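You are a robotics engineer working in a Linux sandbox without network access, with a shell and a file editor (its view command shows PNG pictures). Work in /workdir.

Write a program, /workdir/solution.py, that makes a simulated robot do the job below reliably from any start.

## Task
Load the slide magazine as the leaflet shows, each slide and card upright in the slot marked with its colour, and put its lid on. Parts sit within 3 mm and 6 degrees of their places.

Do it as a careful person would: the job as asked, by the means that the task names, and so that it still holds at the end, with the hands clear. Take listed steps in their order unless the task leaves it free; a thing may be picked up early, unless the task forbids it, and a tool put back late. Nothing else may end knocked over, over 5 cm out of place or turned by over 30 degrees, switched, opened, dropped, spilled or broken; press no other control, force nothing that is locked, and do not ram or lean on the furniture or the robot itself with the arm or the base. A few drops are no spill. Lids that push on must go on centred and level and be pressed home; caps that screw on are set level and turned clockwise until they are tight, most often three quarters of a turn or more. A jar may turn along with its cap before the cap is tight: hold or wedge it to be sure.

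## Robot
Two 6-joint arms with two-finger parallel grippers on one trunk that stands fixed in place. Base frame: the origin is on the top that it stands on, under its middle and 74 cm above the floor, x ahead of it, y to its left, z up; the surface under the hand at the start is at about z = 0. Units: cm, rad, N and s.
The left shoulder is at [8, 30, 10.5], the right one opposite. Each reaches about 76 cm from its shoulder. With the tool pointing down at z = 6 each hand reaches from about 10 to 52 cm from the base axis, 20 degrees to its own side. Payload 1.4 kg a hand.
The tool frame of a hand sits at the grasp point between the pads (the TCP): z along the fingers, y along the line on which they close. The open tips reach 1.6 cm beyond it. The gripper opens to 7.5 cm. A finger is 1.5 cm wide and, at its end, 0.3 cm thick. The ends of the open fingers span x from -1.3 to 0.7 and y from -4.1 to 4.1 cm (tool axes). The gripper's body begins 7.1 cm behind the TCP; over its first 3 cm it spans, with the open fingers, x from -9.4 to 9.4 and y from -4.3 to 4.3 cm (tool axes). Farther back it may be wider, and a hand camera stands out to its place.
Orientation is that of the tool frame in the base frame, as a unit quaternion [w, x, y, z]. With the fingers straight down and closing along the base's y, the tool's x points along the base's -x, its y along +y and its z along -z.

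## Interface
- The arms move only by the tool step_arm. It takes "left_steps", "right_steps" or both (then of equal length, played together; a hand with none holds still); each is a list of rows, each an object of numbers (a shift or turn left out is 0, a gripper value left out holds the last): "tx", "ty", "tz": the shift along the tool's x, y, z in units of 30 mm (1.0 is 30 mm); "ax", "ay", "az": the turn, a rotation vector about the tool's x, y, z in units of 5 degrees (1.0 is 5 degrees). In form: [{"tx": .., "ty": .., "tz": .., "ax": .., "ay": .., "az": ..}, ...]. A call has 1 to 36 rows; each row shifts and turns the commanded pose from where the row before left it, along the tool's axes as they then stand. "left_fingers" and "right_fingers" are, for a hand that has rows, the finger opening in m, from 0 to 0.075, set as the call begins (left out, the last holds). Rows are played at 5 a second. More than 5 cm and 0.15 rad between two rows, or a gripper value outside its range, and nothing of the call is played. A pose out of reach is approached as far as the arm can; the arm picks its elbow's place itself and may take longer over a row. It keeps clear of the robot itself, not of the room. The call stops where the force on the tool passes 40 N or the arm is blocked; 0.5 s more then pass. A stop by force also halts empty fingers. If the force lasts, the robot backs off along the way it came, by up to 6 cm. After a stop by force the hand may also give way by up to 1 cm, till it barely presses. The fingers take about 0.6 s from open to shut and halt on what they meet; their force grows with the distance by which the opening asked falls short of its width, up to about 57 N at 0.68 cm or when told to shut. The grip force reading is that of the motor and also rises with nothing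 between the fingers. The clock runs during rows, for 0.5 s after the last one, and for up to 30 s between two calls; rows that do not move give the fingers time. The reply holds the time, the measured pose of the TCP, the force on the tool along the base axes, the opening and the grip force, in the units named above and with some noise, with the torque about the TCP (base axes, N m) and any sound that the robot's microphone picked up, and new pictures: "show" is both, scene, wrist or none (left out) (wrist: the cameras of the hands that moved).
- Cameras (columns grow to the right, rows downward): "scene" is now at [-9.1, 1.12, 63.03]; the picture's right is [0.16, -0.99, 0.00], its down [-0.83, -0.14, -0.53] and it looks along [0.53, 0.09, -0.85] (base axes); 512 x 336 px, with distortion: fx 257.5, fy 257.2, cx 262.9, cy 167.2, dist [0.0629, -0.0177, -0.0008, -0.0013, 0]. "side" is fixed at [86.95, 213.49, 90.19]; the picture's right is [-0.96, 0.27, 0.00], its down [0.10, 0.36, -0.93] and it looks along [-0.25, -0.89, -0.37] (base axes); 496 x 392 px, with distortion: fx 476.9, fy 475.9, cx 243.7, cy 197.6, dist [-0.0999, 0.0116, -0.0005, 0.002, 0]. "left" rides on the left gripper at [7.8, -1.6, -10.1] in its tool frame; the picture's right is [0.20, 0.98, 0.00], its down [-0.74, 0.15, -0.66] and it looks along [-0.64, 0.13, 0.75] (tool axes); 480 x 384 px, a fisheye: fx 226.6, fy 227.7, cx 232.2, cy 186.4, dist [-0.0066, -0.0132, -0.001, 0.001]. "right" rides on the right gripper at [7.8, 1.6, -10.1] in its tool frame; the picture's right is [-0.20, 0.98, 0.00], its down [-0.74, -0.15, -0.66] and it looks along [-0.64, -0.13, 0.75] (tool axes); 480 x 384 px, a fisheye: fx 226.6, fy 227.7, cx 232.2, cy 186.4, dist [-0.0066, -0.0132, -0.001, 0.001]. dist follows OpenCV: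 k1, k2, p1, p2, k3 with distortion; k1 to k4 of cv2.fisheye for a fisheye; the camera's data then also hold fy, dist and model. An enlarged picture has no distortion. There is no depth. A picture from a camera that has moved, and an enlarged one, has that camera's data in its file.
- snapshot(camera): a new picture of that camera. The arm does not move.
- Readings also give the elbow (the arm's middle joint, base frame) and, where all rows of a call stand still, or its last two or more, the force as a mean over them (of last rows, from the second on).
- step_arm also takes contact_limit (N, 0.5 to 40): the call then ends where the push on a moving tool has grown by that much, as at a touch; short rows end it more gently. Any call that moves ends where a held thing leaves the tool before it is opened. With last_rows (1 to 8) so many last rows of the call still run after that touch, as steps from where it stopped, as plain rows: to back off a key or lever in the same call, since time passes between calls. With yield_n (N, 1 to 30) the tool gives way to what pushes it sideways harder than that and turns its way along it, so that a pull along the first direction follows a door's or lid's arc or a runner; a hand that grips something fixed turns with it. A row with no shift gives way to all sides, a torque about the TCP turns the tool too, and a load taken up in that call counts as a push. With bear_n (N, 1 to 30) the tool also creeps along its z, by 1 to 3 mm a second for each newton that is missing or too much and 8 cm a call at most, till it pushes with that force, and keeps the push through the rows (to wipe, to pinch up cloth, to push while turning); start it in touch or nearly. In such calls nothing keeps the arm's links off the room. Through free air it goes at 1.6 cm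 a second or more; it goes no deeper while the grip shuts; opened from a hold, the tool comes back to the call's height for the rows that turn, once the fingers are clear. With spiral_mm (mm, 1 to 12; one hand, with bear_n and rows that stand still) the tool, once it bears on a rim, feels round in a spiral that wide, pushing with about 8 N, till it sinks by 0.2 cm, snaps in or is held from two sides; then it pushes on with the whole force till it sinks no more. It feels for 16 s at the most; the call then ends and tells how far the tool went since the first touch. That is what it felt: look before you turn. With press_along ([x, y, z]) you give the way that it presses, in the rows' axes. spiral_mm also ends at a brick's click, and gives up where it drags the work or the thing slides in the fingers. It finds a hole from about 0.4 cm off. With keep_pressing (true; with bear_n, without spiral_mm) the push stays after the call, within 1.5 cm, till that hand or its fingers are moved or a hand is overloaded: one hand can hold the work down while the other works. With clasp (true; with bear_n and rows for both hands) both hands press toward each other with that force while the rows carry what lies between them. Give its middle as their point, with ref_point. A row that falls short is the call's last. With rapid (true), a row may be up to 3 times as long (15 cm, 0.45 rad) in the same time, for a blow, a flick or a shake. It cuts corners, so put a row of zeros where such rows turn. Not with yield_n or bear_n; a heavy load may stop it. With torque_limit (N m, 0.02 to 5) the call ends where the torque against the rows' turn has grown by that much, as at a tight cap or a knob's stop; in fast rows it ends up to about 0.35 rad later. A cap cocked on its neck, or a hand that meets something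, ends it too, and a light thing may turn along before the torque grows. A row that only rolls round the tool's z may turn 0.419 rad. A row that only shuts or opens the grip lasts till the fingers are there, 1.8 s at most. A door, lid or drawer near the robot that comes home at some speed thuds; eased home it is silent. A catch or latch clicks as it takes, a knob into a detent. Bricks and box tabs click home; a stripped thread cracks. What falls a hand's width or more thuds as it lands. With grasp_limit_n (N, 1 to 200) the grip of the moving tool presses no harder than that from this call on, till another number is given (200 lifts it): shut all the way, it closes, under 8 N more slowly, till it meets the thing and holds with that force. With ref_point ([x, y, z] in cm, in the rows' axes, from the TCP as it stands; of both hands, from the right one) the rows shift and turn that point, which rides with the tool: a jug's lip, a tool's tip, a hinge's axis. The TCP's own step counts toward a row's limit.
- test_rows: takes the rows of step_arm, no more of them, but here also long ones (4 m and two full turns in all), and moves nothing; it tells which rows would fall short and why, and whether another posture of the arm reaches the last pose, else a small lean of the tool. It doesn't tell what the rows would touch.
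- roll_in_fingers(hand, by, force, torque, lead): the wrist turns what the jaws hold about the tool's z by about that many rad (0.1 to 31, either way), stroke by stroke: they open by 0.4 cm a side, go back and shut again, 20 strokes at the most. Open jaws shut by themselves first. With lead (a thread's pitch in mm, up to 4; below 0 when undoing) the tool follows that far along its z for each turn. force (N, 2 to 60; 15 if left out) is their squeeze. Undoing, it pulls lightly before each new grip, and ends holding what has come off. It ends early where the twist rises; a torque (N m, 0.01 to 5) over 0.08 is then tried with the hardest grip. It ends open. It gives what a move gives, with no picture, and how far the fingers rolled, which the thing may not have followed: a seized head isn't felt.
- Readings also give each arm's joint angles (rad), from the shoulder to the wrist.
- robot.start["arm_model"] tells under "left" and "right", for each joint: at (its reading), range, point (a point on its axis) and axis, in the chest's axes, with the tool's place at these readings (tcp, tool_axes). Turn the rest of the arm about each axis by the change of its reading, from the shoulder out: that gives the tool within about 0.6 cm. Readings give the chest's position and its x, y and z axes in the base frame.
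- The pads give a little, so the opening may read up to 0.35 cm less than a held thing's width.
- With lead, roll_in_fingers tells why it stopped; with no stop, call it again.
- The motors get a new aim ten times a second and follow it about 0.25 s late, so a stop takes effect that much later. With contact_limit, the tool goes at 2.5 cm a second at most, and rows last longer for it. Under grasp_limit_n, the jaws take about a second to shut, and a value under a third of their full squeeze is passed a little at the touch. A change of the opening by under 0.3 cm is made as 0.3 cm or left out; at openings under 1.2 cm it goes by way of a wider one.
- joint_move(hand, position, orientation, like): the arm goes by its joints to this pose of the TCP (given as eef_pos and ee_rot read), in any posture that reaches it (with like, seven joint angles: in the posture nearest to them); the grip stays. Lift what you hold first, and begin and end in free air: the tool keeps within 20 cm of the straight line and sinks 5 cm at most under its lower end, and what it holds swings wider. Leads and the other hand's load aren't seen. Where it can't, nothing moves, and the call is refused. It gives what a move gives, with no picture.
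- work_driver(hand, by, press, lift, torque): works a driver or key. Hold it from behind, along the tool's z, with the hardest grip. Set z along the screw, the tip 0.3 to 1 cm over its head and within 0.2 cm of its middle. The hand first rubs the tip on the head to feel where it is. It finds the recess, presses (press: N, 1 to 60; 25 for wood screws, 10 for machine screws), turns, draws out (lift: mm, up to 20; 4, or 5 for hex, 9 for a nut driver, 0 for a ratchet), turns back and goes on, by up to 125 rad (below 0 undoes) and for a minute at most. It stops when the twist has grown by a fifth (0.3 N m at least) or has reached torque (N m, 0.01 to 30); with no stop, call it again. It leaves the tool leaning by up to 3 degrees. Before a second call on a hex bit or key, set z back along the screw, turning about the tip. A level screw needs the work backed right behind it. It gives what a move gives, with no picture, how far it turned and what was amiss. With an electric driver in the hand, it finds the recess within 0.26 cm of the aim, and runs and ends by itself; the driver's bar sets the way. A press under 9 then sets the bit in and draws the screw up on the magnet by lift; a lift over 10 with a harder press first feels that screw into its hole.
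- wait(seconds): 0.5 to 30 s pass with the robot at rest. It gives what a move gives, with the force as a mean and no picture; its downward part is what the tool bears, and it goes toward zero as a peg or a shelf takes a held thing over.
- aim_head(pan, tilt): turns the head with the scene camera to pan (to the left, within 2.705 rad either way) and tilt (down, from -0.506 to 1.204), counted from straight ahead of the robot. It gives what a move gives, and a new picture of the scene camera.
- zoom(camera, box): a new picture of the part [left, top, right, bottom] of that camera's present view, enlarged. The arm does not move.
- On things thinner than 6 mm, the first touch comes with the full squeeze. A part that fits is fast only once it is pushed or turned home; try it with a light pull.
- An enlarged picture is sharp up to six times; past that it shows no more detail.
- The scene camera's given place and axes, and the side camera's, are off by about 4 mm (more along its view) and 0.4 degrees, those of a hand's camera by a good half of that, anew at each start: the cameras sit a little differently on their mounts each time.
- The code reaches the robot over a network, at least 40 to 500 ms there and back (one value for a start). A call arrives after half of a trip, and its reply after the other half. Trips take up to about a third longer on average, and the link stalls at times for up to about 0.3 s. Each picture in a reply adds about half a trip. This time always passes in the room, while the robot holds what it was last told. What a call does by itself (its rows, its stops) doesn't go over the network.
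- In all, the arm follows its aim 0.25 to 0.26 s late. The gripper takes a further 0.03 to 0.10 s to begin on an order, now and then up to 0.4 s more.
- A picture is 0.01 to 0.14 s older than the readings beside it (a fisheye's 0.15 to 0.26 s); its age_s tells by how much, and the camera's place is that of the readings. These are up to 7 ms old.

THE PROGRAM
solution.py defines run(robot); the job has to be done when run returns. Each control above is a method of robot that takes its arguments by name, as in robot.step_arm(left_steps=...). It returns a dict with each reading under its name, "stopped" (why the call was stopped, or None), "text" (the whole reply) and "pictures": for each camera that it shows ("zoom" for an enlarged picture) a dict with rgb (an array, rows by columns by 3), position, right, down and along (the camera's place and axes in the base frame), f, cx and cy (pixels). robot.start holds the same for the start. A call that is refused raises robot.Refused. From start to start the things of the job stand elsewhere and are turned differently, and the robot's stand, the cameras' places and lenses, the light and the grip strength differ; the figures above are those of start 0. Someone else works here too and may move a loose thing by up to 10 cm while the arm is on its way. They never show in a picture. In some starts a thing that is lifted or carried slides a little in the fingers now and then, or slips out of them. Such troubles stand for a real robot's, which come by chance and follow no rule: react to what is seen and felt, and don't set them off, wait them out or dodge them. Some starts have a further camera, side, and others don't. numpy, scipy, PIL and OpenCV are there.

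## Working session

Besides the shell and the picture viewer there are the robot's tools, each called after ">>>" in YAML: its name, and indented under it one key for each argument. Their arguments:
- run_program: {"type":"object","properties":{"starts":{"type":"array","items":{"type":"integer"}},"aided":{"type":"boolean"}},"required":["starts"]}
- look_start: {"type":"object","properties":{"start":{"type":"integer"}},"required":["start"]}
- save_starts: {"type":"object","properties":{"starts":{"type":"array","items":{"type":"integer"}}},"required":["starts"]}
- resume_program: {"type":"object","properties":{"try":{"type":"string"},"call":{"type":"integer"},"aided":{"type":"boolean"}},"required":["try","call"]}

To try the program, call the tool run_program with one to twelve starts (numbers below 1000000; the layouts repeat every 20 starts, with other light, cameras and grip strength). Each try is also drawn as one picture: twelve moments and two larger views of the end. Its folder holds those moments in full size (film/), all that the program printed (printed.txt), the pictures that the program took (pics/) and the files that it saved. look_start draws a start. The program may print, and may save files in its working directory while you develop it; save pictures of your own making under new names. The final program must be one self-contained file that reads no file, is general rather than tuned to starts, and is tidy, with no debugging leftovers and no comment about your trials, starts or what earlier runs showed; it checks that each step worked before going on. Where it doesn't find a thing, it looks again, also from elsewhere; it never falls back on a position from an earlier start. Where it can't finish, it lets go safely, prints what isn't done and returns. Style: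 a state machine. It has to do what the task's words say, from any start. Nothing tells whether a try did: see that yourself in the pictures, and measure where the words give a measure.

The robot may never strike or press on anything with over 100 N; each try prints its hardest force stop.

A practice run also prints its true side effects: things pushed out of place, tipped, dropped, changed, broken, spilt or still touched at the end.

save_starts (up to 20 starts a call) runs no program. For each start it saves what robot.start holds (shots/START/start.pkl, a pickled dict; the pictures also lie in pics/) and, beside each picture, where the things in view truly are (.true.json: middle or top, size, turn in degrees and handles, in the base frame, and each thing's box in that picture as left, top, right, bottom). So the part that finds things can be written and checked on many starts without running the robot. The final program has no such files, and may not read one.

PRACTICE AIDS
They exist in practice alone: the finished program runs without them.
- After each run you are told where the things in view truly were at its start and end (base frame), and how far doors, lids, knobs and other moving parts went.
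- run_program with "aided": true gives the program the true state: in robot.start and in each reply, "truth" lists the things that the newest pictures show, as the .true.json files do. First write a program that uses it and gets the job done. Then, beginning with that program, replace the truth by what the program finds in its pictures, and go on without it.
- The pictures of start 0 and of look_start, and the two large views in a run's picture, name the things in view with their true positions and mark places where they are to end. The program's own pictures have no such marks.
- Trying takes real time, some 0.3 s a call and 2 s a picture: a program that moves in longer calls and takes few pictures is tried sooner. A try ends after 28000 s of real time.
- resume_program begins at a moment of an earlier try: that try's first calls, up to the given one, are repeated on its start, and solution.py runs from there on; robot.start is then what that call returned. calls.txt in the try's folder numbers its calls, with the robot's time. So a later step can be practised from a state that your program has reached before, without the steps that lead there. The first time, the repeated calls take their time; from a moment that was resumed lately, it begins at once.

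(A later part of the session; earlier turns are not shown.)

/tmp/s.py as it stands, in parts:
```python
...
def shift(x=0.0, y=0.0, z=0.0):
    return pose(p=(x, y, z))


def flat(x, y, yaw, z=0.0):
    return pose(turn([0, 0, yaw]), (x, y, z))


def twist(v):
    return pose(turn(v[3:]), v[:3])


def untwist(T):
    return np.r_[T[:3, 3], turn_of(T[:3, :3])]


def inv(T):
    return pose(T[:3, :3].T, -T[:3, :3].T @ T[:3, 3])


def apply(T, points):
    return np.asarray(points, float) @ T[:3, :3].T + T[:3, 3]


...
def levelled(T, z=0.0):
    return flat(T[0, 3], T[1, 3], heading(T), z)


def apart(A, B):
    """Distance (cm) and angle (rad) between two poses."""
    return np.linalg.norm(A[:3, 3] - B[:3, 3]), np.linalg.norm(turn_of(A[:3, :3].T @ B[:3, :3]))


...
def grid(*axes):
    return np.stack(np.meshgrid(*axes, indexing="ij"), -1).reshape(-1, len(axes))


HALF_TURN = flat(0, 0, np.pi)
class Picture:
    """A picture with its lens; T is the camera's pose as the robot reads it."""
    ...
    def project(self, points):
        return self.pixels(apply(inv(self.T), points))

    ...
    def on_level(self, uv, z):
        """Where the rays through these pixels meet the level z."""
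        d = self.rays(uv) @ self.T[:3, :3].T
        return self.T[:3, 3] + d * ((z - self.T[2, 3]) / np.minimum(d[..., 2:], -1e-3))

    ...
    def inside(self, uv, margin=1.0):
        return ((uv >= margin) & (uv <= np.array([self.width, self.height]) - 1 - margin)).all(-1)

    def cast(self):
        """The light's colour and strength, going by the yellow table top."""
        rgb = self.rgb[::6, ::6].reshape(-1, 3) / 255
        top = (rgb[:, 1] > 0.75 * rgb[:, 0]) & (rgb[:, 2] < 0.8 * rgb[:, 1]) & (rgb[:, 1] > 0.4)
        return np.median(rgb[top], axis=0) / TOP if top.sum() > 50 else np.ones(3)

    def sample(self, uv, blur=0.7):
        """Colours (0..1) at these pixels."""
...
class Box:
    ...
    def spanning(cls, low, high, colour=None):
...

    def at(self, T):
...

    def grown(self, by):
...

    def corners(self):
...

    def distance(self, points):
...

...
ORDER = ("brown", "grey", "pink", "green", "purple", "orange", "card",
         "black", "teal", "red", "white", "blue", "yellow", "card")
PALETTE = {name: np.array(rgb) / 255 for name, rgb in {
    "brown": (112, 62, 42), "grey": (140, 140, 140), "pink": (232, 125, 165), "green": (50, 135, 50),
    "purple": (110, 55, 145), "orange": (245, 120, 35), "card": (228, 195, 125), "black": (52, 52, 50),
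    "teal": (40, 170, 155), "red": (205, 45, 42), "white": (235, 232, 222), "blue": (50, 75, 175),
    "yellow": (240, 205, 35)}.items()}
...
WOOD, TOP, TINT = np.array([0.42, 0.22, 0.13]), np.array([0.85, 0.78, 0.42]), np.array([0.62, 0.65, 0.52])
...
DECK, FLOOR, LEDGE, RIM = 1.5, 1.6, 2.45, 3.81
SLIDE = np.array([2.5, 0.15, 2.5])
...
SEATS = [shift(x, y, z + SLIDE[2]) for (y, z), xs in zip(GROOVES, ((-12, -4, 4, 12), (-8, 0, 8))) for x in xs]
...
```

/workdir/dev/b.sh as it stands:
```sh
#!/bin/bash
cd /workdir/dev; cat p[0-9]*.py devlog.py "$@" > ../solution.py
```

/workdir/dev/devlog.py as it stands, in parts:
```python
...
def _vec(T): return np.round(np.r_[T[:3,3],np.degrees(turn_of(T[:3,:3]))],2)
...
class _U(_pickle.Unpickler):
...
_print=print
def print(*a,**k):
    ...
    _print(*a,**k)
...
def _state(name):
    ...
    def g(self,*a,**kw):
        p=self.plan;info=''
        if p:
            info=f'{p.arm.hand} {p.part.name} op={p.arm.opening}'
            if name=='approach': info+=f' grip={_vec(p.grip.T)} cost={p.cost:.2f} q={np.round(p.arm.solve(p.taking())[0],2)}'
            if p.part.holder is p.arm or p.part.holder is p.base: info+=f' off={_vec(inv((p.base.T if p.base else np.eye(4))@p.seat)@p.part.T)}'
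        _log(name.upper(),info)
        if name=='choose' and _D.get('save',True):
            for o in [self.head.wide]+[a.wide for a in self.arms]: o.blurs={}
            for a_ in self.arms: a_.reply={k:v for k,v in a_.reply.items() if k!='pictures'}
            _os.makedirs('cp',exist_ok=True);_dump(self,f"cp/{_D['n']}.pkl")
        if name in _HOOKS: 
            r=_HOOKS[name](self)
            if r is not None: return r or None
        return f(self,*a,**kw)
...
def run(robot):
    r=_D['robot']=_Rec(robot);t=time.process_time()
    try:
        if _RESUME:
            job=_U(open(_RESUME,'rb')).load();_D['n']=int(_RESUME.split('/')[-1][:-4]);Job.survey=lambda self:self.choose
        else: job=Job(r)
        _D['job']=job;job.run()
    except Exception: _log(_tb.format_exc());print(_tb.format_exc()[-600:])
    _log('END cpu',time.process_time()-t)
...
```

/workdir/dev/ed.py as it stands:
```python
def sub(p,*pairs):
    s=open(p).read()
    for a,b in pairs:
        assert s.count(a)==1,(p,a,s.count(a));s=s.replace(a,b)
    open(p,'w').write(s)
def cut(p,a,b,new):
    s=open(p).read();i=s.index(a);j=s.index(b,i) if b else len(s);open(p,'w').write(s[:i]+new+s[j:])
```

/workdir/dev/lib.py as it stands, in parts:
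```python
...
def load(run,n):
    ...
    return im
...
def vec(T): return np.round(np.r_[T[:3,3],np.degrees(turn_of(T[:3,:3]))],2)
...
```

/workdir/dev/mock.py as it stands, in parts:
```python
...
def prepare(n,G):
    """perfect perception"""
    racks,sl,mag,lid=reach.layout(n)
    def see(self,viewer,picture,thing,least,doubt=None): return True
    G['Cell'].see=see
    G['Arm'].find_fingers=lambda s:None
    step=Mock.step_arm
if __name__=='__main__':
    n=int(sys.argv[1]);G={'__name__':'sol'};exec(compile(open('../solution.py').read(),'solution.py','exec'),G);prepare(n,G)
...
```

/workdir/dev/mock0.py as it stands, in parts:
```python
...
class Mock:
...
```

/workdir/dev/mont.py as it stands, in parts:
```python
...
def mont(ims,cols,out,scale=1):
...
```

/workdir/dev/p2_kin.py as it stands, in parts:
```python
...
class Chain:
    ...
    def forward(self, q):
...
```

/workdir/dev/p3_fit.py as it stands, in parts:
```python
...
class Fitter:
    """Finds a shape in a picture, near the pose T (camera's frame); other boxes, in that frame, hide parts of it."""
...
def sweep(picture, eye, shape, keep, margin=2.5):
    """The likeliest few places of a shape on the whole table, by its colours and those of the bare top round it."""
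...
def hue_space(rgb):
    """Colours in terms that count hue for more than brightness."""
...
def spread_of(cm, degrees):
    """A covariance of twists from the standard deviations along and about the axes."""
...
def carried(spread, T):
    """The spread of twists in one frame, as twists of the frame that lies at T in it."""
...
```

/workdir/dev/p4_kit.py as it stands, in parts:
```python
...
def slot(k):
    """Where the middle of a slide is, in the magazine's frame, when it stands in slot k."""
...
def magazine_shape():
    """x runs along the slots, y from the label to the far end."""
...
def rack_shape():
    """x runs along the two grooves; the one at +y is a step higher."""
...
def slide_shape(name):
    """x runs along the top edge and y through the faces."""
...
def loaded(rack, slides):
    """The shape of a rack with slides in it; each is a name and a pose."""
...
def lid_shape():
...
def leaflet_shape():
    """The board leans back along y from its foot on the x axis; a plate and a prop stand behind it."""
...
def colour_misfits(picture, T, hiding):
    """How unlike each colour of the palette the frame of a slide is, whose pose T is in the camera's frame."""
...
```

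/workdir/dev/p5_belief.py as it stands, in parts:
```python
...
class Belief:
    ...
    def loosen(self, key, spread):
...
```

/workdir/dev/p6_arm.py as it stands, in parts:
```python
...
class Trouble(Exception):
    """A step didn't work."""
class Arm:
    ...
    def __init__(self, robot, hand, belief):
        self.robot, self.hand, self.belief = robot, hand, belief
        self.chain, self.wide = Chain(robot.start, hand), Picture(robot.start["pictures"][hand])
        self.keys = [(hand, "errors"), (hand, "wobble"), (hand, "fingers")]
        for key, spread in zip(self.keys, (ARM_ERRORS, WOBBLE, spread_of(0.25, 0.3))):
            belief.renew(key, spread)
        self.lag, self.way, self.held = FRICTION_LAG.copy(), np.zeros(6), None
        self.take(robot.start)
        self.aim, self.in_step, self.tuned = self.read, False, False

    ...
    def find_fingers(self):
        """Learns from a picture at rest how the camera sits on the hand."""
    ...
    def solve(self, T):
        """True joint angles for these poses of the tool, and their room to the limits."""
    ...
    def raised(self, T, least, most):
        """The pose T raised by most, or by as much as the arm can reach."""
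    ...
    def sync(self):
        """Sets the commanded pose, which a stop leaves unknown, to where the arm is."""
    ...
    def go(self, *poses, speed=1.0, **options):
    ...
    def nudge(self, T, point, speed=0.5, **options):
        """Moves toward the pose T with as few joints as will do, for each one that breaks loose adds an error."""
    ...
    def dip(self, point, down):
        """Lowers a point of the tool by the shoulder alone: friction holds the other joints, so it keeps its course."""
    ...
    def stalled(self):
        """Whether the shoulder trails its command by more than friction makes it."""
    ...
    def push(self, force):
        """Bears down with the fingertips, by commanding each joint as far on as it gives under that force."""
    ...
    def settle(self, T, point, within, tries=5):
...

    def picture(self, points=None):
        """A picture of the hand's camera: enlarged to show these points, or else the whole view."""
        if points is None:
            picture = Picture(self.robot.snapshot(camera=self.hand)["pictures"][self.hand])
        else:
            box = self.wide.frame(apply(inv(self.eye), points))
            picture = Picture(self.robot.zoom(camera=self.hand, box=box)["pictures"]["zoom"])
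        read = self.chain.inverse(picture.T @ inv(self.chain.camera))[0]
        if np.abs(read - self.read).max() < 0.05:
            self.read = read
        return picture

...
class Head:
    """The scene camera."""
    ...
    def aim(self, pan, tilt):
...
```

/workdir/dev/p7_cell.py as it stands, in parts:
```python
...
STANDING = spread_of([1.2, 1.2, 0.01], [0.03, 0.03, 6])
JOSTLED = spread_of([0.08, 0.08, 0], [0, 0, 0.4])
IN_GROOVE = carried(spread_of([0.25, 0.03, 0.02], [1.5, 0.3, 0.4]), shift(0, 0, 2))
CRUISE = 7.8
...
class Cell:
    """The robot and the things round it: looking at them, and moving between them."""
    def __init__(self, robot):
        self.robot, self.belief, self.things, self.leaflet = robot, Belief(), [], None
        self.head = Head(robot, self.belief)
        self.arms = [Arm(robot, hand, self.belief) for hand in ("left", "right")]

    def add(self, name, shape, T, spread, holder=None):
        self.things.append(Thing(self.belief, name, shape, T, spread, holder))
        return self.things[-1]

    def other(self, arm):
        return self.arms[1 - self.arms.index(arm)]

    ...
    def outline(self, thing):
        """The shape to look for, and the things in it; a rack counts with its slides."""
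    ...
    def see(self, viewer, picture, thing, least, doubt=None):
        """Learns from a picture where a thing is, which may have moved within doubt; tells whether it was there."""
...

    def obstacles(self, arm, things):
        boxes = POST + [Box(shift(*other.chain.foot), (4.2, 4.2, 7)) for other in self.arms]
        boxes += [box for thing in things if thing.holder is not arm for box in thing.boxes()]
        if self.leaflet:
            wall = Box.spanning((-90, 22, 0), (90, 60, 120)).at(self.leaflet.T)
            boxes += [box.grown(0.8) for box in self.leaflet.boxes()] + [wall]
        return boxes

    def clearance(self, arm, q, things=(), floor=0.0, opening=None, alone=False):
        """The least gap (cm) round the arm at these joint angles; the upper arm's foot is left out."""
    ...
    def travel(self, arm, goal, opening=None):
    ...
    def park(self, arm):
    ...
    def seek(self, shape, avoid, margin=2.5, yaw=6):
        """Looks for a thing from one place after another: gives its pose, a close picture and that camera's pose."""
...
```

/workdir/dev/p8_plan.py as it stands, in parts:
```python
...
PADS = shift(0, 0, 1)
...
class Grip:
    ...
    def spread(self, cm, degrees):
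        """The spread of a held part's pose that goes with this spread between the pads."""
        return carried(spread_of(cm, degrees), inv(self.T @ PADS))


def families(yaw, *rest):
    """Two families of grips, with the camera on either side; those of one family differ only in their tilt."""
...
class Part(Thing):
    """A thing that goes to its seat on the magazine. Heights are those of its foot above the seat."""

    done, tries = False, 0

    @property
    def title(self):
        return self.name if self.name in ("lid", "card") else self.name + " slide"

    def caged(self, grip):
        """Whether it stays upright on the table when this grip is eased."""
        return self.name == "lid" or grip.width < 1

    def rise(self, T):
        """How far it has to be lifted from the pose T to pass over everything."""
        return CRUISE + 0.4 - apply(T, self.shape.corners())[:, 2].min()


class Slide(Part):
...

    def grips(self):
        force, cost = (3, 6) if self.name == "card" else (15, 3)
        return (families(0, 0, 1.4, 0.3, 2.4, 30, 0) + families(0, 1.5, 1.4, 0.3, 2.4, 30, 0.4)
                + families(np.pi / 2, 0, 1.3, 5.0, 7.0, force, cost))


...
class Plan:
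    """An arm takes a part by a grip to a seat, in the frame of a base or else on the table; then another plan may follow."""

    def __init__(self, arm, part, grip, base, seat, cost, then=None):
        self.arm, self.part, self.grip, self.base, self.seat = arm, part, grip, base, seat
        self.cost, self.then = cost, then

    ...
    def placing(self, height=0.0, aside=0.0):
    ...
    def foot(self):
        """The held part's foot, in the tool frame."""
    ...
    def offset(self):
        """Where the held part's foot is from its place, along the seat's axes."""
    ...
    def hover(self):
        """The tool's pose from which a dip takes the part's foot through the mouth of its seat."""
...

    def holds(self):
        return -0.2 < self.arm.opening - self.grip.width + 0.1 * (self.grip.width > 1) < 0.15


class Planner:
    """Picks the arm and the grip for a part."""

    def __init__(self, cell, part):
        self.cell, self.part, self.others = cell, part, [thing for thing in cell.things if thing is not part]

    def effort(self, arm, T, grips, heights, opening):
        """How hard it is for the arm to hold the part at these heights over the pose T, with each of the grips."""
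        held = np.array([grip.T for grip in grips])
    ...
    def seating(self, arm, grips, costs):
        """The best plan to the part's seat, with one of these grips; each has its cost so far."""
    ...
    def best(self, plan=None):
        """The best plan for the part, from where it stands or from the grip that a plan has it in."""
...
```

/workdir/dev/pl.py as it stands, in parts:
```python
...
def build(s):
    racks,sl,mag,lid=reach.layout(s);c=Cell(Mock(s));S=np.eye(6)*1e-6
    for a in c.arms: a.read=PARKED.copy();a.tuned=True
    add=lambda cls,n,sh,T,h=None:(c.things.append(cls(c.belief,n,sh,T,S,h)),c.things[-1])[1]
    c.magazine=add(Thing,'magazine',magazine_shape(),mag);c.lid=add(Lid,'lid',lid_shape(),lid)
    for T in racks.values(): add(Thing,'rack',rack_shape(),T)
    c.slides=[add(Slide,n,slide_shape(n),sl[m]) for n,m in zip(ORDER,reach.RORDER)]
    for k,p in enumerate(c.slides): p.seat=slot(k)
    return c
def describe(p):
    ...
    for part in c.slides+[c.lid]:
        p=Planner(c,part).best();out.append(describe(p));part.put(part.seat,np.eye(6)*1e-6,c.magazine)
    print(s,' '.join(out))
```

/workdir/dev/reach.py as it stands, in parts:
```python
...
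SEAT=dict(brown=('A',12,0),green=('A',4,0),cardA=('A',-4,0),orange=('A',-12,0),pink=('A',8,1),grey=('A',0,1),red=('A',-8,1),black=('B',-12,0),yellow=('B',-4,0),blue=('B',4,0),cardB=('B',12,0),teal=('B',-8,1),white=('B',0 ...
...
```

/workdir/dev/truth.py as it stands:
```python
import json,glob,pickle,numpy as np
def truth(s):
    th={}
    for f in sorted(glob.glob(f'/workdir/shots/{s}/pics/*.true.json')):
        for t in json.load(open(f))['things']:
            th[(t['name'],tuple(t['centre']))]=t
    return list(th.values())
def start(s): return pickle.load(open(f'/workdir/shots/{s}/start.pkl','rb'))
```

```bash
cd /workdir/dev; python3 - <<'EOF'
from ed import *
sub('p8_plan.py',('''    def caged(self, grip):
        """Whether it stays upright on the table when this grip is eased."""
        return self.name == "lid" or grip.width < 1

''',''),('''    def grips(self):
        force, cost''','''    def sequels(self, way, ways):
        """The ways in which it can be taken on from the table: it only stands between fingers on its faces."""
        return [way] if way.grips[0].width < 1 else []

    def grips(self):
        force, cost'''),('''    def grips(self):
        return families(np.pi / 2, 0, 5.85''','''    def sequels(self, way, ways):
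        return ways

    def grips(self):
        return families(np.pi / 2, 0, 5.85'''))
cut('p8_plan.py',"class Planner:",None,'''class Way:
    """What it costs one arm to handle a part with each grip of a family."""

    def __init__(self, cell, part, arm, grips):
        self.cell, self.part, self.arm, self.grips = cell, part, arm, grips
        self.others = [thing for thing in cell.things if thing is not part]
        self.seats, magazine = (part.seat, part.seat @ HALF_TURN), cell.magazine.T
        far = max(0, np.linalg.norm(magazine[:3, 3] - arm.chain.foot) - 40) / 10
        self.seating = np.array([self.effort(magazine @ seat, (part.free + 0.5, part.clear), grips[0].width)
                                 for seat in self.seats]) + far + 0.5 * (not arm.tuned)

    def effort(self, T, heights, opening):
        """How hard it is to hold the part at these heights over the pose T, and to lift it over everything."""
        held = np.array([grip.T for grip in self.grips])
        q, room = self.arm.solve(np.array([shift(0, 0, height) @ T @ held for height in (*heights, self.part.rise(T))]))
        gap, reached = np.full(room.shape, -1.0), room > 0
        if reached.any():
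            gap[reached] = self.cell.clearance(self.arm, q[reached], self.others, opening=opening, alone=True)
        cost = np.where((room < 0.06) | (gap < 0), np.inf, 0.05 / np.maximum(room, 0.01) + 0.3 / np.maximum(gap + 0.2, 0.01))
        return cost[:-1].max(0) + np.minimum(0.3 * cost[-1], 1.5)

    def taking(self, T):
        return self.effort(T, (0, 3.0), self.grips[0].opening) + [grip.cost for grip in self.grips]

    def holding(self, plan):
        """No cost for the grip that a plan has the part in, and no way to the others."""
        return np.array([0 if plan.arm is self.arm and np.allclose(grip.T, plan.grip.T) else np.inf for grip in self.grips])

    def onward(self, costs):
        """The best plan to the part's seat, where each grip has cost this much so far."""
        total = self.seating + costs
        seat, grip = np.unravel_index(total.argmin(), total.shape)
        return Plan(self.arm, self.part, self.grips[grip], self.cell.magazine, self.seats[seat], total.min())

    def stopovers(self, costs):
        """Plans that stand the part on the bare table, in easy reach."""
        chain, boxes = self.arm.chain, self.cell.obstacles(self.arm, self.others)
        room = np.abs(self.part.shape.corners()[:, :2]).max() + 3
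        for reach, swing in grid([26, 34, 42], chain.side * np.arange(-0.75, 1.0, 0.25)) if costs.min() < np.inf else ():
            x, y, _ = place = apply(flat(*chain.foot[:2], swing), (reach, 0, 1))
            if min(box.distance(place) for box in boxes) > room and self.cell.on_table(x, y, room):
                for yaw in np.arange(8) * np.pi / 4:
                    spot = flat(x, y, swing + yaw, -self.part.foot[2])
                    total = costs + self.taking(spot)
                    if total.min() < np.inf:
                        yield Plan(self.arm, self.part, self.grips[total.argmin()], None, spot, total.min())


def best_plan(cell, part, plan=None, final=True):
    """The best plan for a part, from where it stands or from the grip of a plan; if not final, just to the table."""
    ways = [Way(cell, part, arm, grips) for arm in cell.arms for grips in part.grips()]
    starts = {way: way.holding(plan) if plan else way.taking(part.T) for way in ways}
    plans = [way.onward(starts[way]) for way in ways if final]
    if all(plan.cost == np.inf for plan in plans):
        for way in ways:
            sequels = [sequel for sequel in part.sequels(way, ways) if sequel.seating.min() < np.inf]
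            for stop in way.stopovers(starts[way]) if sequels or not final else ():
                if final:
                    stop.then = min((sequel.onward(sequel.taking(stop.seat)) for sequel in sequels), key=lambda p: p.cost)
                    stop.cost += stop.then.cost
                plans.append(stop)
    plans = [plan for plan in plans if plan.cost < np.inf]
    if not plans:
        raise Trouble(f"the {part.title} can't be brought to its place")
    return min(plans, key=lambda plan: plan.cost)
''')
sub('p8_plan.py',("seat, cost, then=None):","seat, cost):"),("self.cost, self.then = cost, then","self.cost, self.then = cost, None"))
sub('p7_cell.py',('''    def obstacles(self''','''    def on_table(self, x, y, radius):
        """Whether the first view of the table showed its top round this place."""
        uv = self.overview.project(grid([x - radius, x, x + radius], [y - radius, y, y + radius], [0]))
        colours = self.overview.sample(uv) / self.overview.cast()
        return self.overview.inside(uv).all() and (np.linalg.norm(hue_space(colours - TOP), axis=1) < 0.3).all()

    def obstacles(self'''),("        self.head = Head(robot, self.belief)\n","        self.head, self.overview = Head(robot, self.belief), None\n"))
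cut('p7_cell.py',"    def add(self","    def other(self","")
sub('pl.py',("p=Planner(c,part).best();out.append(describe(p))","p=best_plan(c,part);out.append(describe(p))"),("    return c\n","    c.on_table=lambda *a:True\n    return c\n"))
EOF
time python3 pl.py 17 2 9
cat > p9_job.py <<'EOF'

# ---------------------------------------------------------------- the job

ASKEW = spread_of([0.4, 0.3, 0.6], [4, 10, 4])
LEANING = carried(spread_of([0.1, 0.15, 0.02], [5, 0.2, 2]), shift(0, 0, SLIDE[2]))
MOST_TROUBLES, MOST_TRIES = 20, 12


class Job(Cell):
    """Each state does one step, checks it, and returns the next state."""

    def __init__(self, robot):
        super().__init__(robot)
        self.magazine, self.lid, self.parts, self.plan, self.troubles = None, None, [], None, 0

    def run(self):
        state = self.survey
        while state:
            try:
                state = state()
            except (Trouble, self.robot.Refused) as trouble:
                print("Trouble:", trouble)
                self.troubles += 1
                state = self.recover if self.troubles < MOST_TROUBLES + 3 else self.report

    # ---- looks

    def see_magazine(self, arm):
        self.belief.loosen(self.magazine, JOSTLED)
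        picture = arm.picture(apply(self.magazine.T, grid([-5.2, 5.2], [-7, 7], [DECK])))
        if not self.see(arm, picture, self.magazine, 0.45, STANDING):
            raise Trouble("the magazine isn't where it was")

    def see_held(self):
        plan, arm, part = self.plan, self.plan.arm, self.plan.part
        if not plan.holds():
            raise Trouble(f"the {part.title} has left the fingers")
        picture = arm.picture(apply(part.T, part.shape.boxes[0].grown(0.9).corners()))
        return self.see(arm, picture, part, 0.4, plan.grip.spread([0.4, 0, 0.4], [0, 8, 0]))

    def see_part(self, margin):
        """Looks at the part to be taken, and at what it stands in; tells how far from its known place it was."""
        arm, part = self.plan.arm, self.plan.part
        base, before = part.holder or part, inv(arm.T) @ part.T
        self.belief.loosen(base, JOSTLED)
        picture = arm.picture(apply(part.T, part.shape.boxes[0].grown(margin).corners()))
        if not self.see(arm, picture, base, 0.35, STANDING) or part.holder and not self.see(arm, picture, part, 0.3):
            raise Trouble(f"the {part.title} isn't where it was")
        return apart(before, inv(arm.T) @ part.T)[0]

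    def find(self, kind, name, shape, **options):
        T, close, eye = self.seek(shape, self.things, **options)
        if T is None:
            raise Trouble(f"the {name} isn't in sight")
        self.things.append(kind(self.belief, name, shape, T, STANDING))
        return self.things[-1], close, inv(eye) @ T

    # ---- states

    def start(self):
        for arm in self.arms:
            arm.find_fingers()
        return self.survey

    def survey(self):
        """Finds the things on the table, and tells the slides apart by their colours."""
        self.things, self.parts, misfits, seats = [], [], [], []
        for arm in self.arms:
            self.park(arm)
        self.head.aim(0, 1.0)
        self.overview = self.head.wide
        self.leaflet = self.find(Thing, "leaflet", leaflet_shape(), margin=0)[0]
        self.magazine = self.find(Thing, "magazine", magazine_shape())[0]
        for _ in range(2):
            rack, close, T = self.find(Thing, "rack", loaded(rack_shape(), [("slide", seat) for seat in SEATS]))
            hiding = [box.at(T).grown(-0.03) for box in rack.shape.boxes]
            misfits += [colour_misfits(close, T @ seat, hiding) for seat in SEATS]
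            seats += [(seat, IN_GROOVE, rack) for seat in SEATS]
            rack.shape = rack_shape()
        self.lid = self.find(Lid, "lid", lid_shape(), yaw=25)[0]
        costs = np.array(misfits)[:, [list(PALETTE).index(name) for name in ORDER]]
        slides = [Slide(self.belief, k, *seats[i]) for k, i in zip(*linear_sum_assignment(costs.T))]
        self.things, self.parts = self.things[1:] + slides, slides + [self.lid]
        return self.choose

    def choose(self):
        """Plans for the next part in the leaflet's order."""
        part = next((part for part in self.parts if not part.done), None)
        held = any(arm.held for arm in self.arms)
        if not held and (not part or self.troubles >= MOST_TROUBLES):
            return self.finish
        self.plan = best_plan(self, part, self.plan if held else None, self.troubles < MOST_TROUBLES)
        self.park(self.other(self.plan.arm))
        return self.carry if held else self.approach if self.plan.arm.tuned else self.tune

    def tune(self):
        """Learns the errors of an arm's readings from views of the magazine."""
        plan = self.plan.then or self.plan
        for height, aside in ((7.5, -3), (6, 2)):
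            self.travel(plan.arm, plan.arm.solve(plan.arm.raised(plan.placing(0, aside), 4, height))[0], plan.grip.opening)
            self.see_magazine(plan.arm)
        self.plan.arm.tuned = True
        return self.choose

    def approach(self):
        plan, arm = self.plan, self.plan.arm
        self.travel(arm, arm.solve(plan.taking(3.3))[0], plan.grip.opening)
        if self.see_part(4.0) > 1.5:
            return self.choose
        arm.go(plan.taking(1.6), plan.taking())
        return self.grasp

    def grasp(self):
        plan, arm, part, grip = self.plan, self.plan.arm, self.plan.part, self.plan.grip
        if self.see_part(1.8) > 1.0:
            raise Trouble(f"the {part.title} has moved")
        arm.settle(plan.taking(), (0, 0, TIP), 0.15, 3)
        arm.grip(0, 6, grasp_limit_n=grip.force)
        if not plan.holds():
            raise Trouble(f"the fingers missed the {part.title}")
        off = untwist(inv(arm.T @ PADS) @ plan.taking() @ PADS) * [1, 0, 1, 0, 1, 0]
        part.put(PADS @ twist(off) @ inv(grip.T @ PADS), grip.spread([0.1, 0.01, 0.08], [0.3, 0.8, 0.3]), arm)
        arm.held = part
        arm.go(shift(0, 0, 2) @ arm.T, arm.raised(arm.T, 2.5, part.rise(part.T)), speed=1.5)
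        self.see_held()
        return self.carry

    def carry(self):
        plan, arm, part = self.plan, self.plan.arm, self.plan.part
        over = plan.placing(0, part.aside)
        self.travel(arm, arm.solve(arm.raised(over, part.clear, part.rise(over @ part.local)))[0])
        self.see_held()
        if not plan.base:
            return self.set_down
        before = inv(arm.T) @ self.magazine.T
        self.see_magazine(arm)
        return self.choose if apart(before, inv(arm.T) @ self.magazine.T)[0] > 1.5 else self.align

    def align(self):
        plan, arm, part = self.plan, self.plan.arm, self.plan.part
        arm.go(plan.placing(part.clear, part.aside), plan.hover())
        self.see_held()
        self.see_magazine(arm)
        arm.settle(plan.hover(), plan.foot(), 0.1)
        return self.insert

    def insert(self):
        """Lowers the part into the mouth of its seat; where it catches, lifts it for a fresh look."""
        plan, arm, part = self.plan, self.plan.arm, self.plan.part
        plan.lower(part.free)
        self.see_held()
        self.see_magazine(arm)
        _, aside, height = plan.offset()
        if height < part.free + 0.45 and abs(aside) < 0.35:
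            return self.press if part is self.lid else self.release
        part.tries += 1
        if part.tries % 4 == 0:
            raise Trouble(f"the {part.title} doesn't go in")
        arm.go(shift(0, 0, part.clear - height) @ arm.T)
        return self.align

    def press(self):
        for force in (4, 10, 18, 25, 10, 0):
            self.plan.arm.push(force)
        return self.release

    def release(self):
        plan, arm, part = self.plan, self.plan.arm, self.plan.part
        arm.let_go(plan.grip.width + 0.6)
        part.put(plan.seat, part.seated, self.magazine)
        arm.go(shift(0, 0, 2.5) @ arm.T)
        return self.inspect

    def inspect(self):
        plan, arm, part = self.plan, self.plan.arm, self.plan.part
        self.see_magazine(arm)
        self.see(arm, arm.picture(apply(part.T, part.shape.boxes[0].grown(0.9).corners())), part, 0.3, ASKEW)
        part.done = True
        return self.choose

    def set_down(self):
        """Stands the part on the table; a slide stays between the fingers while the hand tilts to its next grip."""
        plan, arm, part = self.plan, self.plan.arm, self.plan.part
        arm.go(plan.placing(3), plan.placing(1.2))
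        plan.lower(-0.4)
        self.see_held()
        T = levelled(part.T, -part.foot[2])
        arm.let_go(plan.grip.width + 0.6)
        part.put(T, JOSTLED + LEANING * (part is not self.lid))
        if plan.then and part is not self.lid:
            self.plan = plan.then
            arm.go(self.plan.taking())
            return self.grasp
        arm.go(shift(0, 0, 3) @ arm.T)
        return self.choose

    def recover(self):
        """Lifts the hand off the work and clears the view."""
        if not self.plan:
            return self.survey if self.troubles < 3 else self.report
        plan, arm, part = self.plan, self.plan.arm, self.plan.part
        if not arm.in_step:
            arm.sync()
        if arm.held and not plan.holds():
            part.put(part.T, STANDING)
            arm.held = None
        if not arm.held and arm.opening < plan.grip.width + 0.4:
            arm.let_go(plan.grip.width + 0.6)
        lowest = apply(part.T, part.foot)[2] if arm.held else arm.T[2, 3] - TIP
        if lowest < CRUISE:
            arm.go(arm.raised(arm.T, 1, CRUISE + 1 - lowest))
        for arm in self.arms:
            self.park(arm)
        return self.search

    def search(self):
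        """Checks the things that stand on the table, and finds those again that have been moved."""
        for thing in self.things:
            shape = self.outline(thing)[0]
            if not thing.holder and not self.see(self.head, self.head.picture(apply(thing.T, 1.2 * shape.corners())),
                                                 thing, 0.4, STANDING):
                T = self.seek(shape, [other for other in self.things if not other.holder and other is not thing], yaw=15)[0]
                if T is None:
                    raise Trouble(f"the {thing.name} isn't in sight")
                thing.put(T, STANDING)
        return self.choose

    def finish(self):
        for arm in self.arms:
            self.park(arm)
        return self.report

    def report(self):
        missing = [part.title for part in self.parts if not part.done] if self.parts else ["all the parts"]
        print("Not in place: " + ", ".join(missing) if missing else "The magazine is loaded and its lid is on.")


def run(robot):
    Job(robot).run()
EOF
python3 - <<'EOF'
from ed import *
sub('p9_job.py',("        state = self.survey\n","        state = self.start\n"))
sub('p8_plan.py',('''    def sequels(self, way, ways):
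        """The ways''','''    def __init__(self, belief, k, *place):
        super().__init__(belief, ORDER[k], slide_shape(ORDER[k]), *place)
        self.seat = slot(k)

    def sequels(self, way, ways):
        """The ways'''),
('''    def holds(self):''','''    def lower(self, goal):
        """Lowers the held part to this height in a few dips, unless the arm stalls."""
        arm, mouth = self.arm, self.part.mouth
        lever = arm.lever(arm.q, self.foot())
        for _ in range(5):
            height = self.offset()[2]
            if height < goal + 0.25:
                break
            if height > mouth or lever > 28:
                arm.dip(self.foot(), height - max(goal, min(mouth - 0.01 * lever, height - 0.02 * lever)))
            else:
                arm.nudge(self.placing(max(goal, height - 0.5)), self.foot(), 0.15)
            if arm.stalled():
                break

    def holds(self):'''))
sub('p6_arm.py',('''    def picture(self, points=None):
        """A picture of the hand's''','''    def let_go(self, opening):
        self.held = None
        self.grip(min(opening, 7.5))

    def picture(self, points=None):
        """A picture of the hand's'''))
sub('pl.py',("c.slides=[add(Slide,n,slide_shape(n),sl[m]) for n,m in zip(ORDER,reach.RORDER)]","c.slides=[Slide(c.belief,k,sl[m],S) for k,m in enumerate(reach.RORDER)];c.things+=c.slides"))
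sub('devlog.py',("Job.survey=lambda self:self.choose","Job.start=lambda self:self.choose"),("for o in [self.head.wide]+","for o in [self.head.wide,self.overview]+"))
EOF
./b.sh; for s in 17 8; do python3 mock.py $s; grep -c RELEASE /tmp/mock/log.txt; tail -2 /tmp/mock/log.txt | cut -c1-200; done
```

```text
17 bro:r15 gre:r15 pin:r15 gre:r10 pur:r35@[ 30.88 -53.18 -42.97]>pur:r10 ora:r5 car:r5 bla:r15E(4.2) tea:r5 red:r5 whi:r20@[ 25.02 -47.72 -42.97]>whi:r5 blu:r25@[ 30.88 -53.18 -42.97]>blu:r5 yel:r10 car:r40@[ 30.88 -53.18 -42.97]>car:r10 lid:r60(3.4)@[ 25.02 -47.72  92.03]>lid:r10E
2 bro:l-5 gre:l15 pin:l15 gre:l15 pur:l15 ora:l15 car:l15 bla:l10E(4.0) tea:l10 red:l15 whi:l10 blu:l5 yel:l15 car:l15 lid:l15
9 bro:r-35 gre:r-25 pin:r-25 gre:r-20 pur:r65E(4.7) ora:r30 car:r25 bla:r35 tea:r40 red:r25 whi:r50 blu:r45 yel:r30 car:r55 lid:r25
Trouble: the left arm finds no free way
Trouble: the left arm finds no free way
Trouble: the left arm finds no free way
Not in place: all the parts
0
[31 0s] PRINT Not in place: all the parts
[31 0s] END cpu 30.575808371999997
The magazine is loaded and its lid is on.
15
[368 0s] PRINT The magazine is loaded and its lid is on.
[368 0s] END cpu 20.140222935
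real	0m18.364s
user	0m17.863s
sys	0m0.100s
```

```bash
cd /workdir/dev; cat > dbg1.py <<'EOF'
_route2=Cell.route
def _r2(self,arm,goal,opening):
    try: return _route2(self,arm,goal,opening)
    except Trouble:
        s=arm.q;_print('start',np.round(s,2),'goal',np.round(goal,2),[(t.name,_vec(t.T)) for t in self.things])
        path=np.linspace(s,goal,15)
        _print('room',np.round(arm.room(path),2))
        _print('floor',np.round(self.clearance(arm,path,floor=CRUISE),1))
        _print('things',np.round(self.clearance(arm,path,things=self.things),1))
        _print(np.round(arm.chain.forward(path)[:,:3,3]).T,_vec(self.leaflet.T))
        raise SystemExit
Cell.route=_r2
EOF
./b.sh dbg1.py; python3 mock.py 17; cat /tmp/mock/log.txt
```

```text
start [ 0.9  -0.19  1.61  1.43  1.56  0.01] goal [ 0.   -0.45  1.35  0.9   1.57  0.  ] [('leaflet', array([ 54.73, -10.49,   0.  ,   0.  ,   0.  , -35.86])), ('magazine', array([  20.5 ,  -20.83,    0.  ,   -0.  ,   -0.  , -138.04])), ('rack', array([ 26.28,  -3.16,   0.  ,   0.  ,   0.  , -30.83]))]
room [0.11 0.14 0.18 0.22 0.26 0.29 0.33 0.37 0.41 0.45 0.44 0.41 0.37 0.33 0.29]
floor [ 6.8  7.6  8.3  9.2 10.  10.5  8.7  6.8  5.1  3.6  2.2  0.9 -0.5 -2.  -3.2]
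things [ 6.8  7.6  8.3  9.2 10.  10.5  8.7  6.8  5.1  3.6  2.2  0.9 -0.5 -2.  -3.2]
[[20. 22. 24. 25. 27. 29. 30. 31. 33. 33. 34. 35. 35. 35. 34.]
 [12. 12. 13. 13. 14. 15. 16. 18. 19. 21. 23. 24. 26. 28. 30.]
 [22. 23. 24. 25. 26. 28. 29. 31. 33. 35. 37. 38. 40. 42. 44.]] [ 54.73 -10.49   0.     0.     0.   -35.86]
[0 0s] SURVEY 
[1 0s]     route 0.0s len 1.00/1.00 floor [ 2.2 11.1] 2.2 things 9.8
[3 0s]     route 0.0s len 1.04/1.04 floor [ 3.  11.1] 3.0 things 9.2
[26 0s]     route 0.0s len 1.11/1.11 floor [-3.3  7.1] -3.3 things -3.3
```

```bash
cd /workdir; ls runs/012_start17/pics | head -20; ls shots/17/pics; python3 - <<'EOF'
import cv2,glob,sys
sys.path.insert(0,'dev');from mont import mont
fs=['shots/17/pics/000_scene.png']+sorted(glob.glob('runs/012_start17/pics/*scene.png'))[1:2]+glob.glob('shots/17/pics/000_left.png')+glob.glob('shots/17/pics/000_side.png')
print(fs);mont([cv2.resize(cv2.imread(f),None,fx=1.3,fy=1.3,interpolation=cv2.INTER_CUBIC) for f in fs],2,'v/a.png')
EOF
```

```text
000_left.json
000_left.png
000_right.json
000_right.png
000_scene.json
000_scene.png
000_side.json
000_side.png
007_scene.json
007_scene.png
008_zoom.json
008_zoom.png
009_zoom.json
009_zoom.png
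010_zoom.json
010_zoom.png
012_zoom.json
012_zoom.png
013_zoom.json
013_zoom.png
000_left.json
000_left.png
000_left.true.json
000_right.json
000_right.png
000_right.true.json
000_scene.json
000_scene.png
000_scene.true.json
000_side.json
000_side.png
000_side.true.json
['shots/17/pics/000_scene.png', 'runs/012_start17/pics/007_scene.png', 'shots/17/pics/000_left.png', 'shots/17/pics/000_side.png']
```

View /workdir/v/a.png

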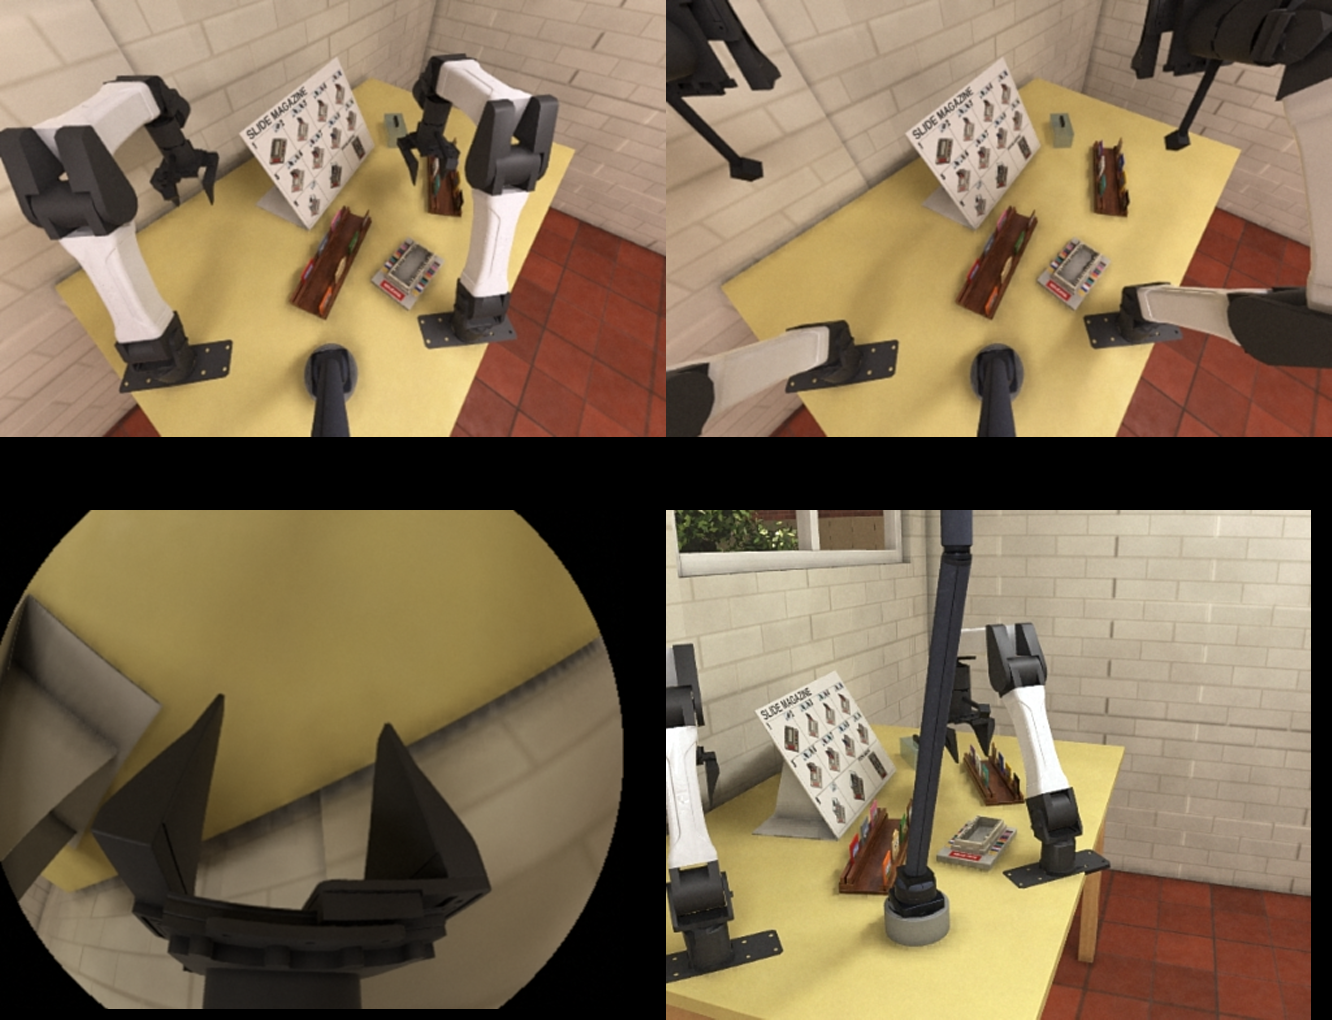

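```bash
cd /workdir/dev; python3 - <<'EOF'
from lib import *
f='/workdir/runs/012_start17/pics/007_scene';c=json.load(open(f+'.json'));c['rgb']=cv2.imread(f+'.png')[...,::-1];P=Picture(c)
uv=(np.array([[723,288],[1032,79],[1240,150],[1112,436]])-[666,0])/1.3
X=P.on_level(uv,0);L=flat(54.73,-10.49,np.radians(-35.86));print(X.round(),apply(inv(L),X).round())
# table's extent in the leaflet's frame in all layouts
for s in range(19):
    st=start(s);P=Picture(st['pictures']['scene']);sh=leaflet_shape();best=None
    for T in sweep(P,P.T,sh,3,0):
        m=Fitter(P,sh,inv(P.T)@T).find(spread_of([1.5,1.5,.4],[.4,.4,6]),1,1000)
        if best is None or m.score+m.colour>best.score+best.colour: best=m
    L=levelled(P.T@best.T);G=grid(np.arange(-120,120.),np.arange(-90,60.),[0]);uv=P.project(apply(L,G))
    ok=P.inside(uv)&(np.linalg.norm(hue_space(P.sample(uv)/P.cast()-TOP),axis=1)<.22)
    print(s,vec(L)[[0,1,5]].round(),'x',np.percentile(G[ok,0],[.2,99.8]),'y',np.percentile(G[ok,1],[.2,99.8]),'tcp',apply(inv(L),[[34,30,0],[34,-30,0]])[:,1].round())
EOF
```

```text
[[ 27.  62.   0.]
 [119. -27.   0.]
 [ 59. -89.   0.]
 [-11. -19.   0.]] [[-65.  43.   0.]
 [ 62.  24.   0.]
 [ 50. -61.   0.]
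 [-48. -46.   0.]]
0 [  51.    9. -135.] x [-64.  66.] y [-52.  57.] tcp [-27.  15.]
1 [  58.   10. -152.] x [-77.96  72.  ] y [-66.96  45.  ] tcp [-28.  25.]
2 [ 43.  33. -92.] x [-119.   68.] y [-56.  59.] tcp [-9. -6.]
3 [  58.    7. -146.] x [-119.   72.] y [-64.  56.] tcp [-32.  17.]
4 [ 46. -10. -41.] x [-62.  74.] y [-57.  47.] tcp [ 22. -23.]
5 [ 49. -13. -53.] x [-59.  72.] y [-61.  56.] tcp [ 15. -22.]
6 [  50.   -0. -116.] x [-118.   63.] y [-61.  58.] tcp [-27.  -1.]
7 [ 44.  -7. -51.] x [-79. 119.] y [-75.  59.] tcp [ 15. -22.]
8 [  57.    7. -145.] x [-98.     69.846] y [-64.  53.] tcp [-32.  17.]
9 [ 53.  -5. -43.] x [-76. 119.] y [-90.  59.] tcp [ 13. -31.]
10 [  60.    8. -139.] x [-85.  71.] y [-61.42  58.  ] tcp [-34.  11.]
11 [  57.    4. -137.] x [-90.  68.] y [-60.  37.] tcp [-34.   9.]
12 [  57.    6. -121.] x [-119.   78.] y [-62.  59.] tcp [-32.  -1.]
13 [ 48.  -9. -87.] x [-71.  59.] y [-56.696  59.   ] tcp [-11. -15.]
14 [  61.    9. -139.] x [-59.  75.] y [-61.  56.] tcp [-33.  12.]
15 [  53.   11. -132.] x [-119.   71.] y [-54.  59.] tcp [-27.  13.]
16 [  56.    8. -141.] x [-73.  71.] y [-59.  35.] tcp [-31.  16.]
17 [ 53. -10. -36.] x [-70.  79.] y [-60.     58.678] tcp [ 21. -28.]
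18 [  51.    6. -128.] x [-67.012  69.   ] y [-59.  59.] tcp [-28.   9.]
```

```bash
cd /workdir/dev; python3 - <<'EOF'
from ed import *
sub('p7_cell.py',("Box.spanning((-90, 22, 0)","Box.spanning((-90, 33, 0)"))
sub('mock.py',("    step=Mock.step_arm\n",'''    def survey(c):
        S=np.eye(6)*1e-6;B=c.belief;g=lambda k:G[k]
        for a in c.arms: c.park(a)
        P=c.overview=c.head.wide;sh=g('leaflet_shape')()
        ms=[Fitter(P,sh,inv(P.T)@T).find(spread_of([1.5,1.5,.4],[.4,.4,6]),1,1000) for T in sweep(P,P.T,sh,3,0)]
        c.leaflet=g('Thing')(B,'leaflet',sh,levelled(P.T@max(ms,key=lambda m:m.score+m.colour).T),S)
        c.magazine=g('Thing')(B,'magazine',g('magazine_shape')(),mag,S);c.lid=g('Lid')(B,'lid',g('lid_shape')(),lid,S)
        R={k:g('Thing')(B,'rack',g('rack_shape')(),T,S) for k,T in racks.items()}
        s=[g('Slide')(B,k,inv(racks[reach.SEAT[m][0]])@sl[m],S,R[reach.SEAT[m][0]]) for k,m in enumerate(reach.RORDER)]
        c.things=[c.magazine,c.lid,*R.values(),*s];c.parts=s+[c.lid];return c.choose
    G['Job'].survey=survey
    G['Arm'].push=lambda *a:None
'''))
EOF
./b.sh; for s in 17 1; do python3 mock.py $s; grep -c RELEASE /tmp/mock/log.txt; tail -2 /tmp/mock/log.txt | cut -c1-200; done
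```

```text
Trouble: the lid can't be brought to its place
Trouble: the lid can't be brought to its place
Trouble: the lid can't be brought to its place
Trouble: the lid can't be brought to its place
Trouble: the lid can't be brought to its place
Trouble: the lid can't be brought to its place
Trouble: the lid can't be brought to its place
Trouble: the lid can't be brought to its place
Trouble: the lid can't be brought to its place
Trouble: the lid can't be brought to its place
Trouble: the lid can't be brought to its place
Trouble: the lid can't be brought to its place
Trouble: the lid can't be brought to its place
Trouble: the lid can't be brought to its place
Trouble: the lid can't be brought to its place
Trouble: the lid can't be brought to its place
Trouble: the lid can't be brought to its place
Trouble: the lid can't be brought to its place
Trouble: the lid can't be brought to its place
Trouble: the lid can't be brought to its place
Not in place: lid
14
[457 0s] PRINT Not in place: lid
[457 0s] END cpu 11.142006467
The magazine is loaded and its lid is on.
15
[353 0s] PRINT The magazine is loaded and its lid is on.
[353 0s] END cpu 6.891538088
```

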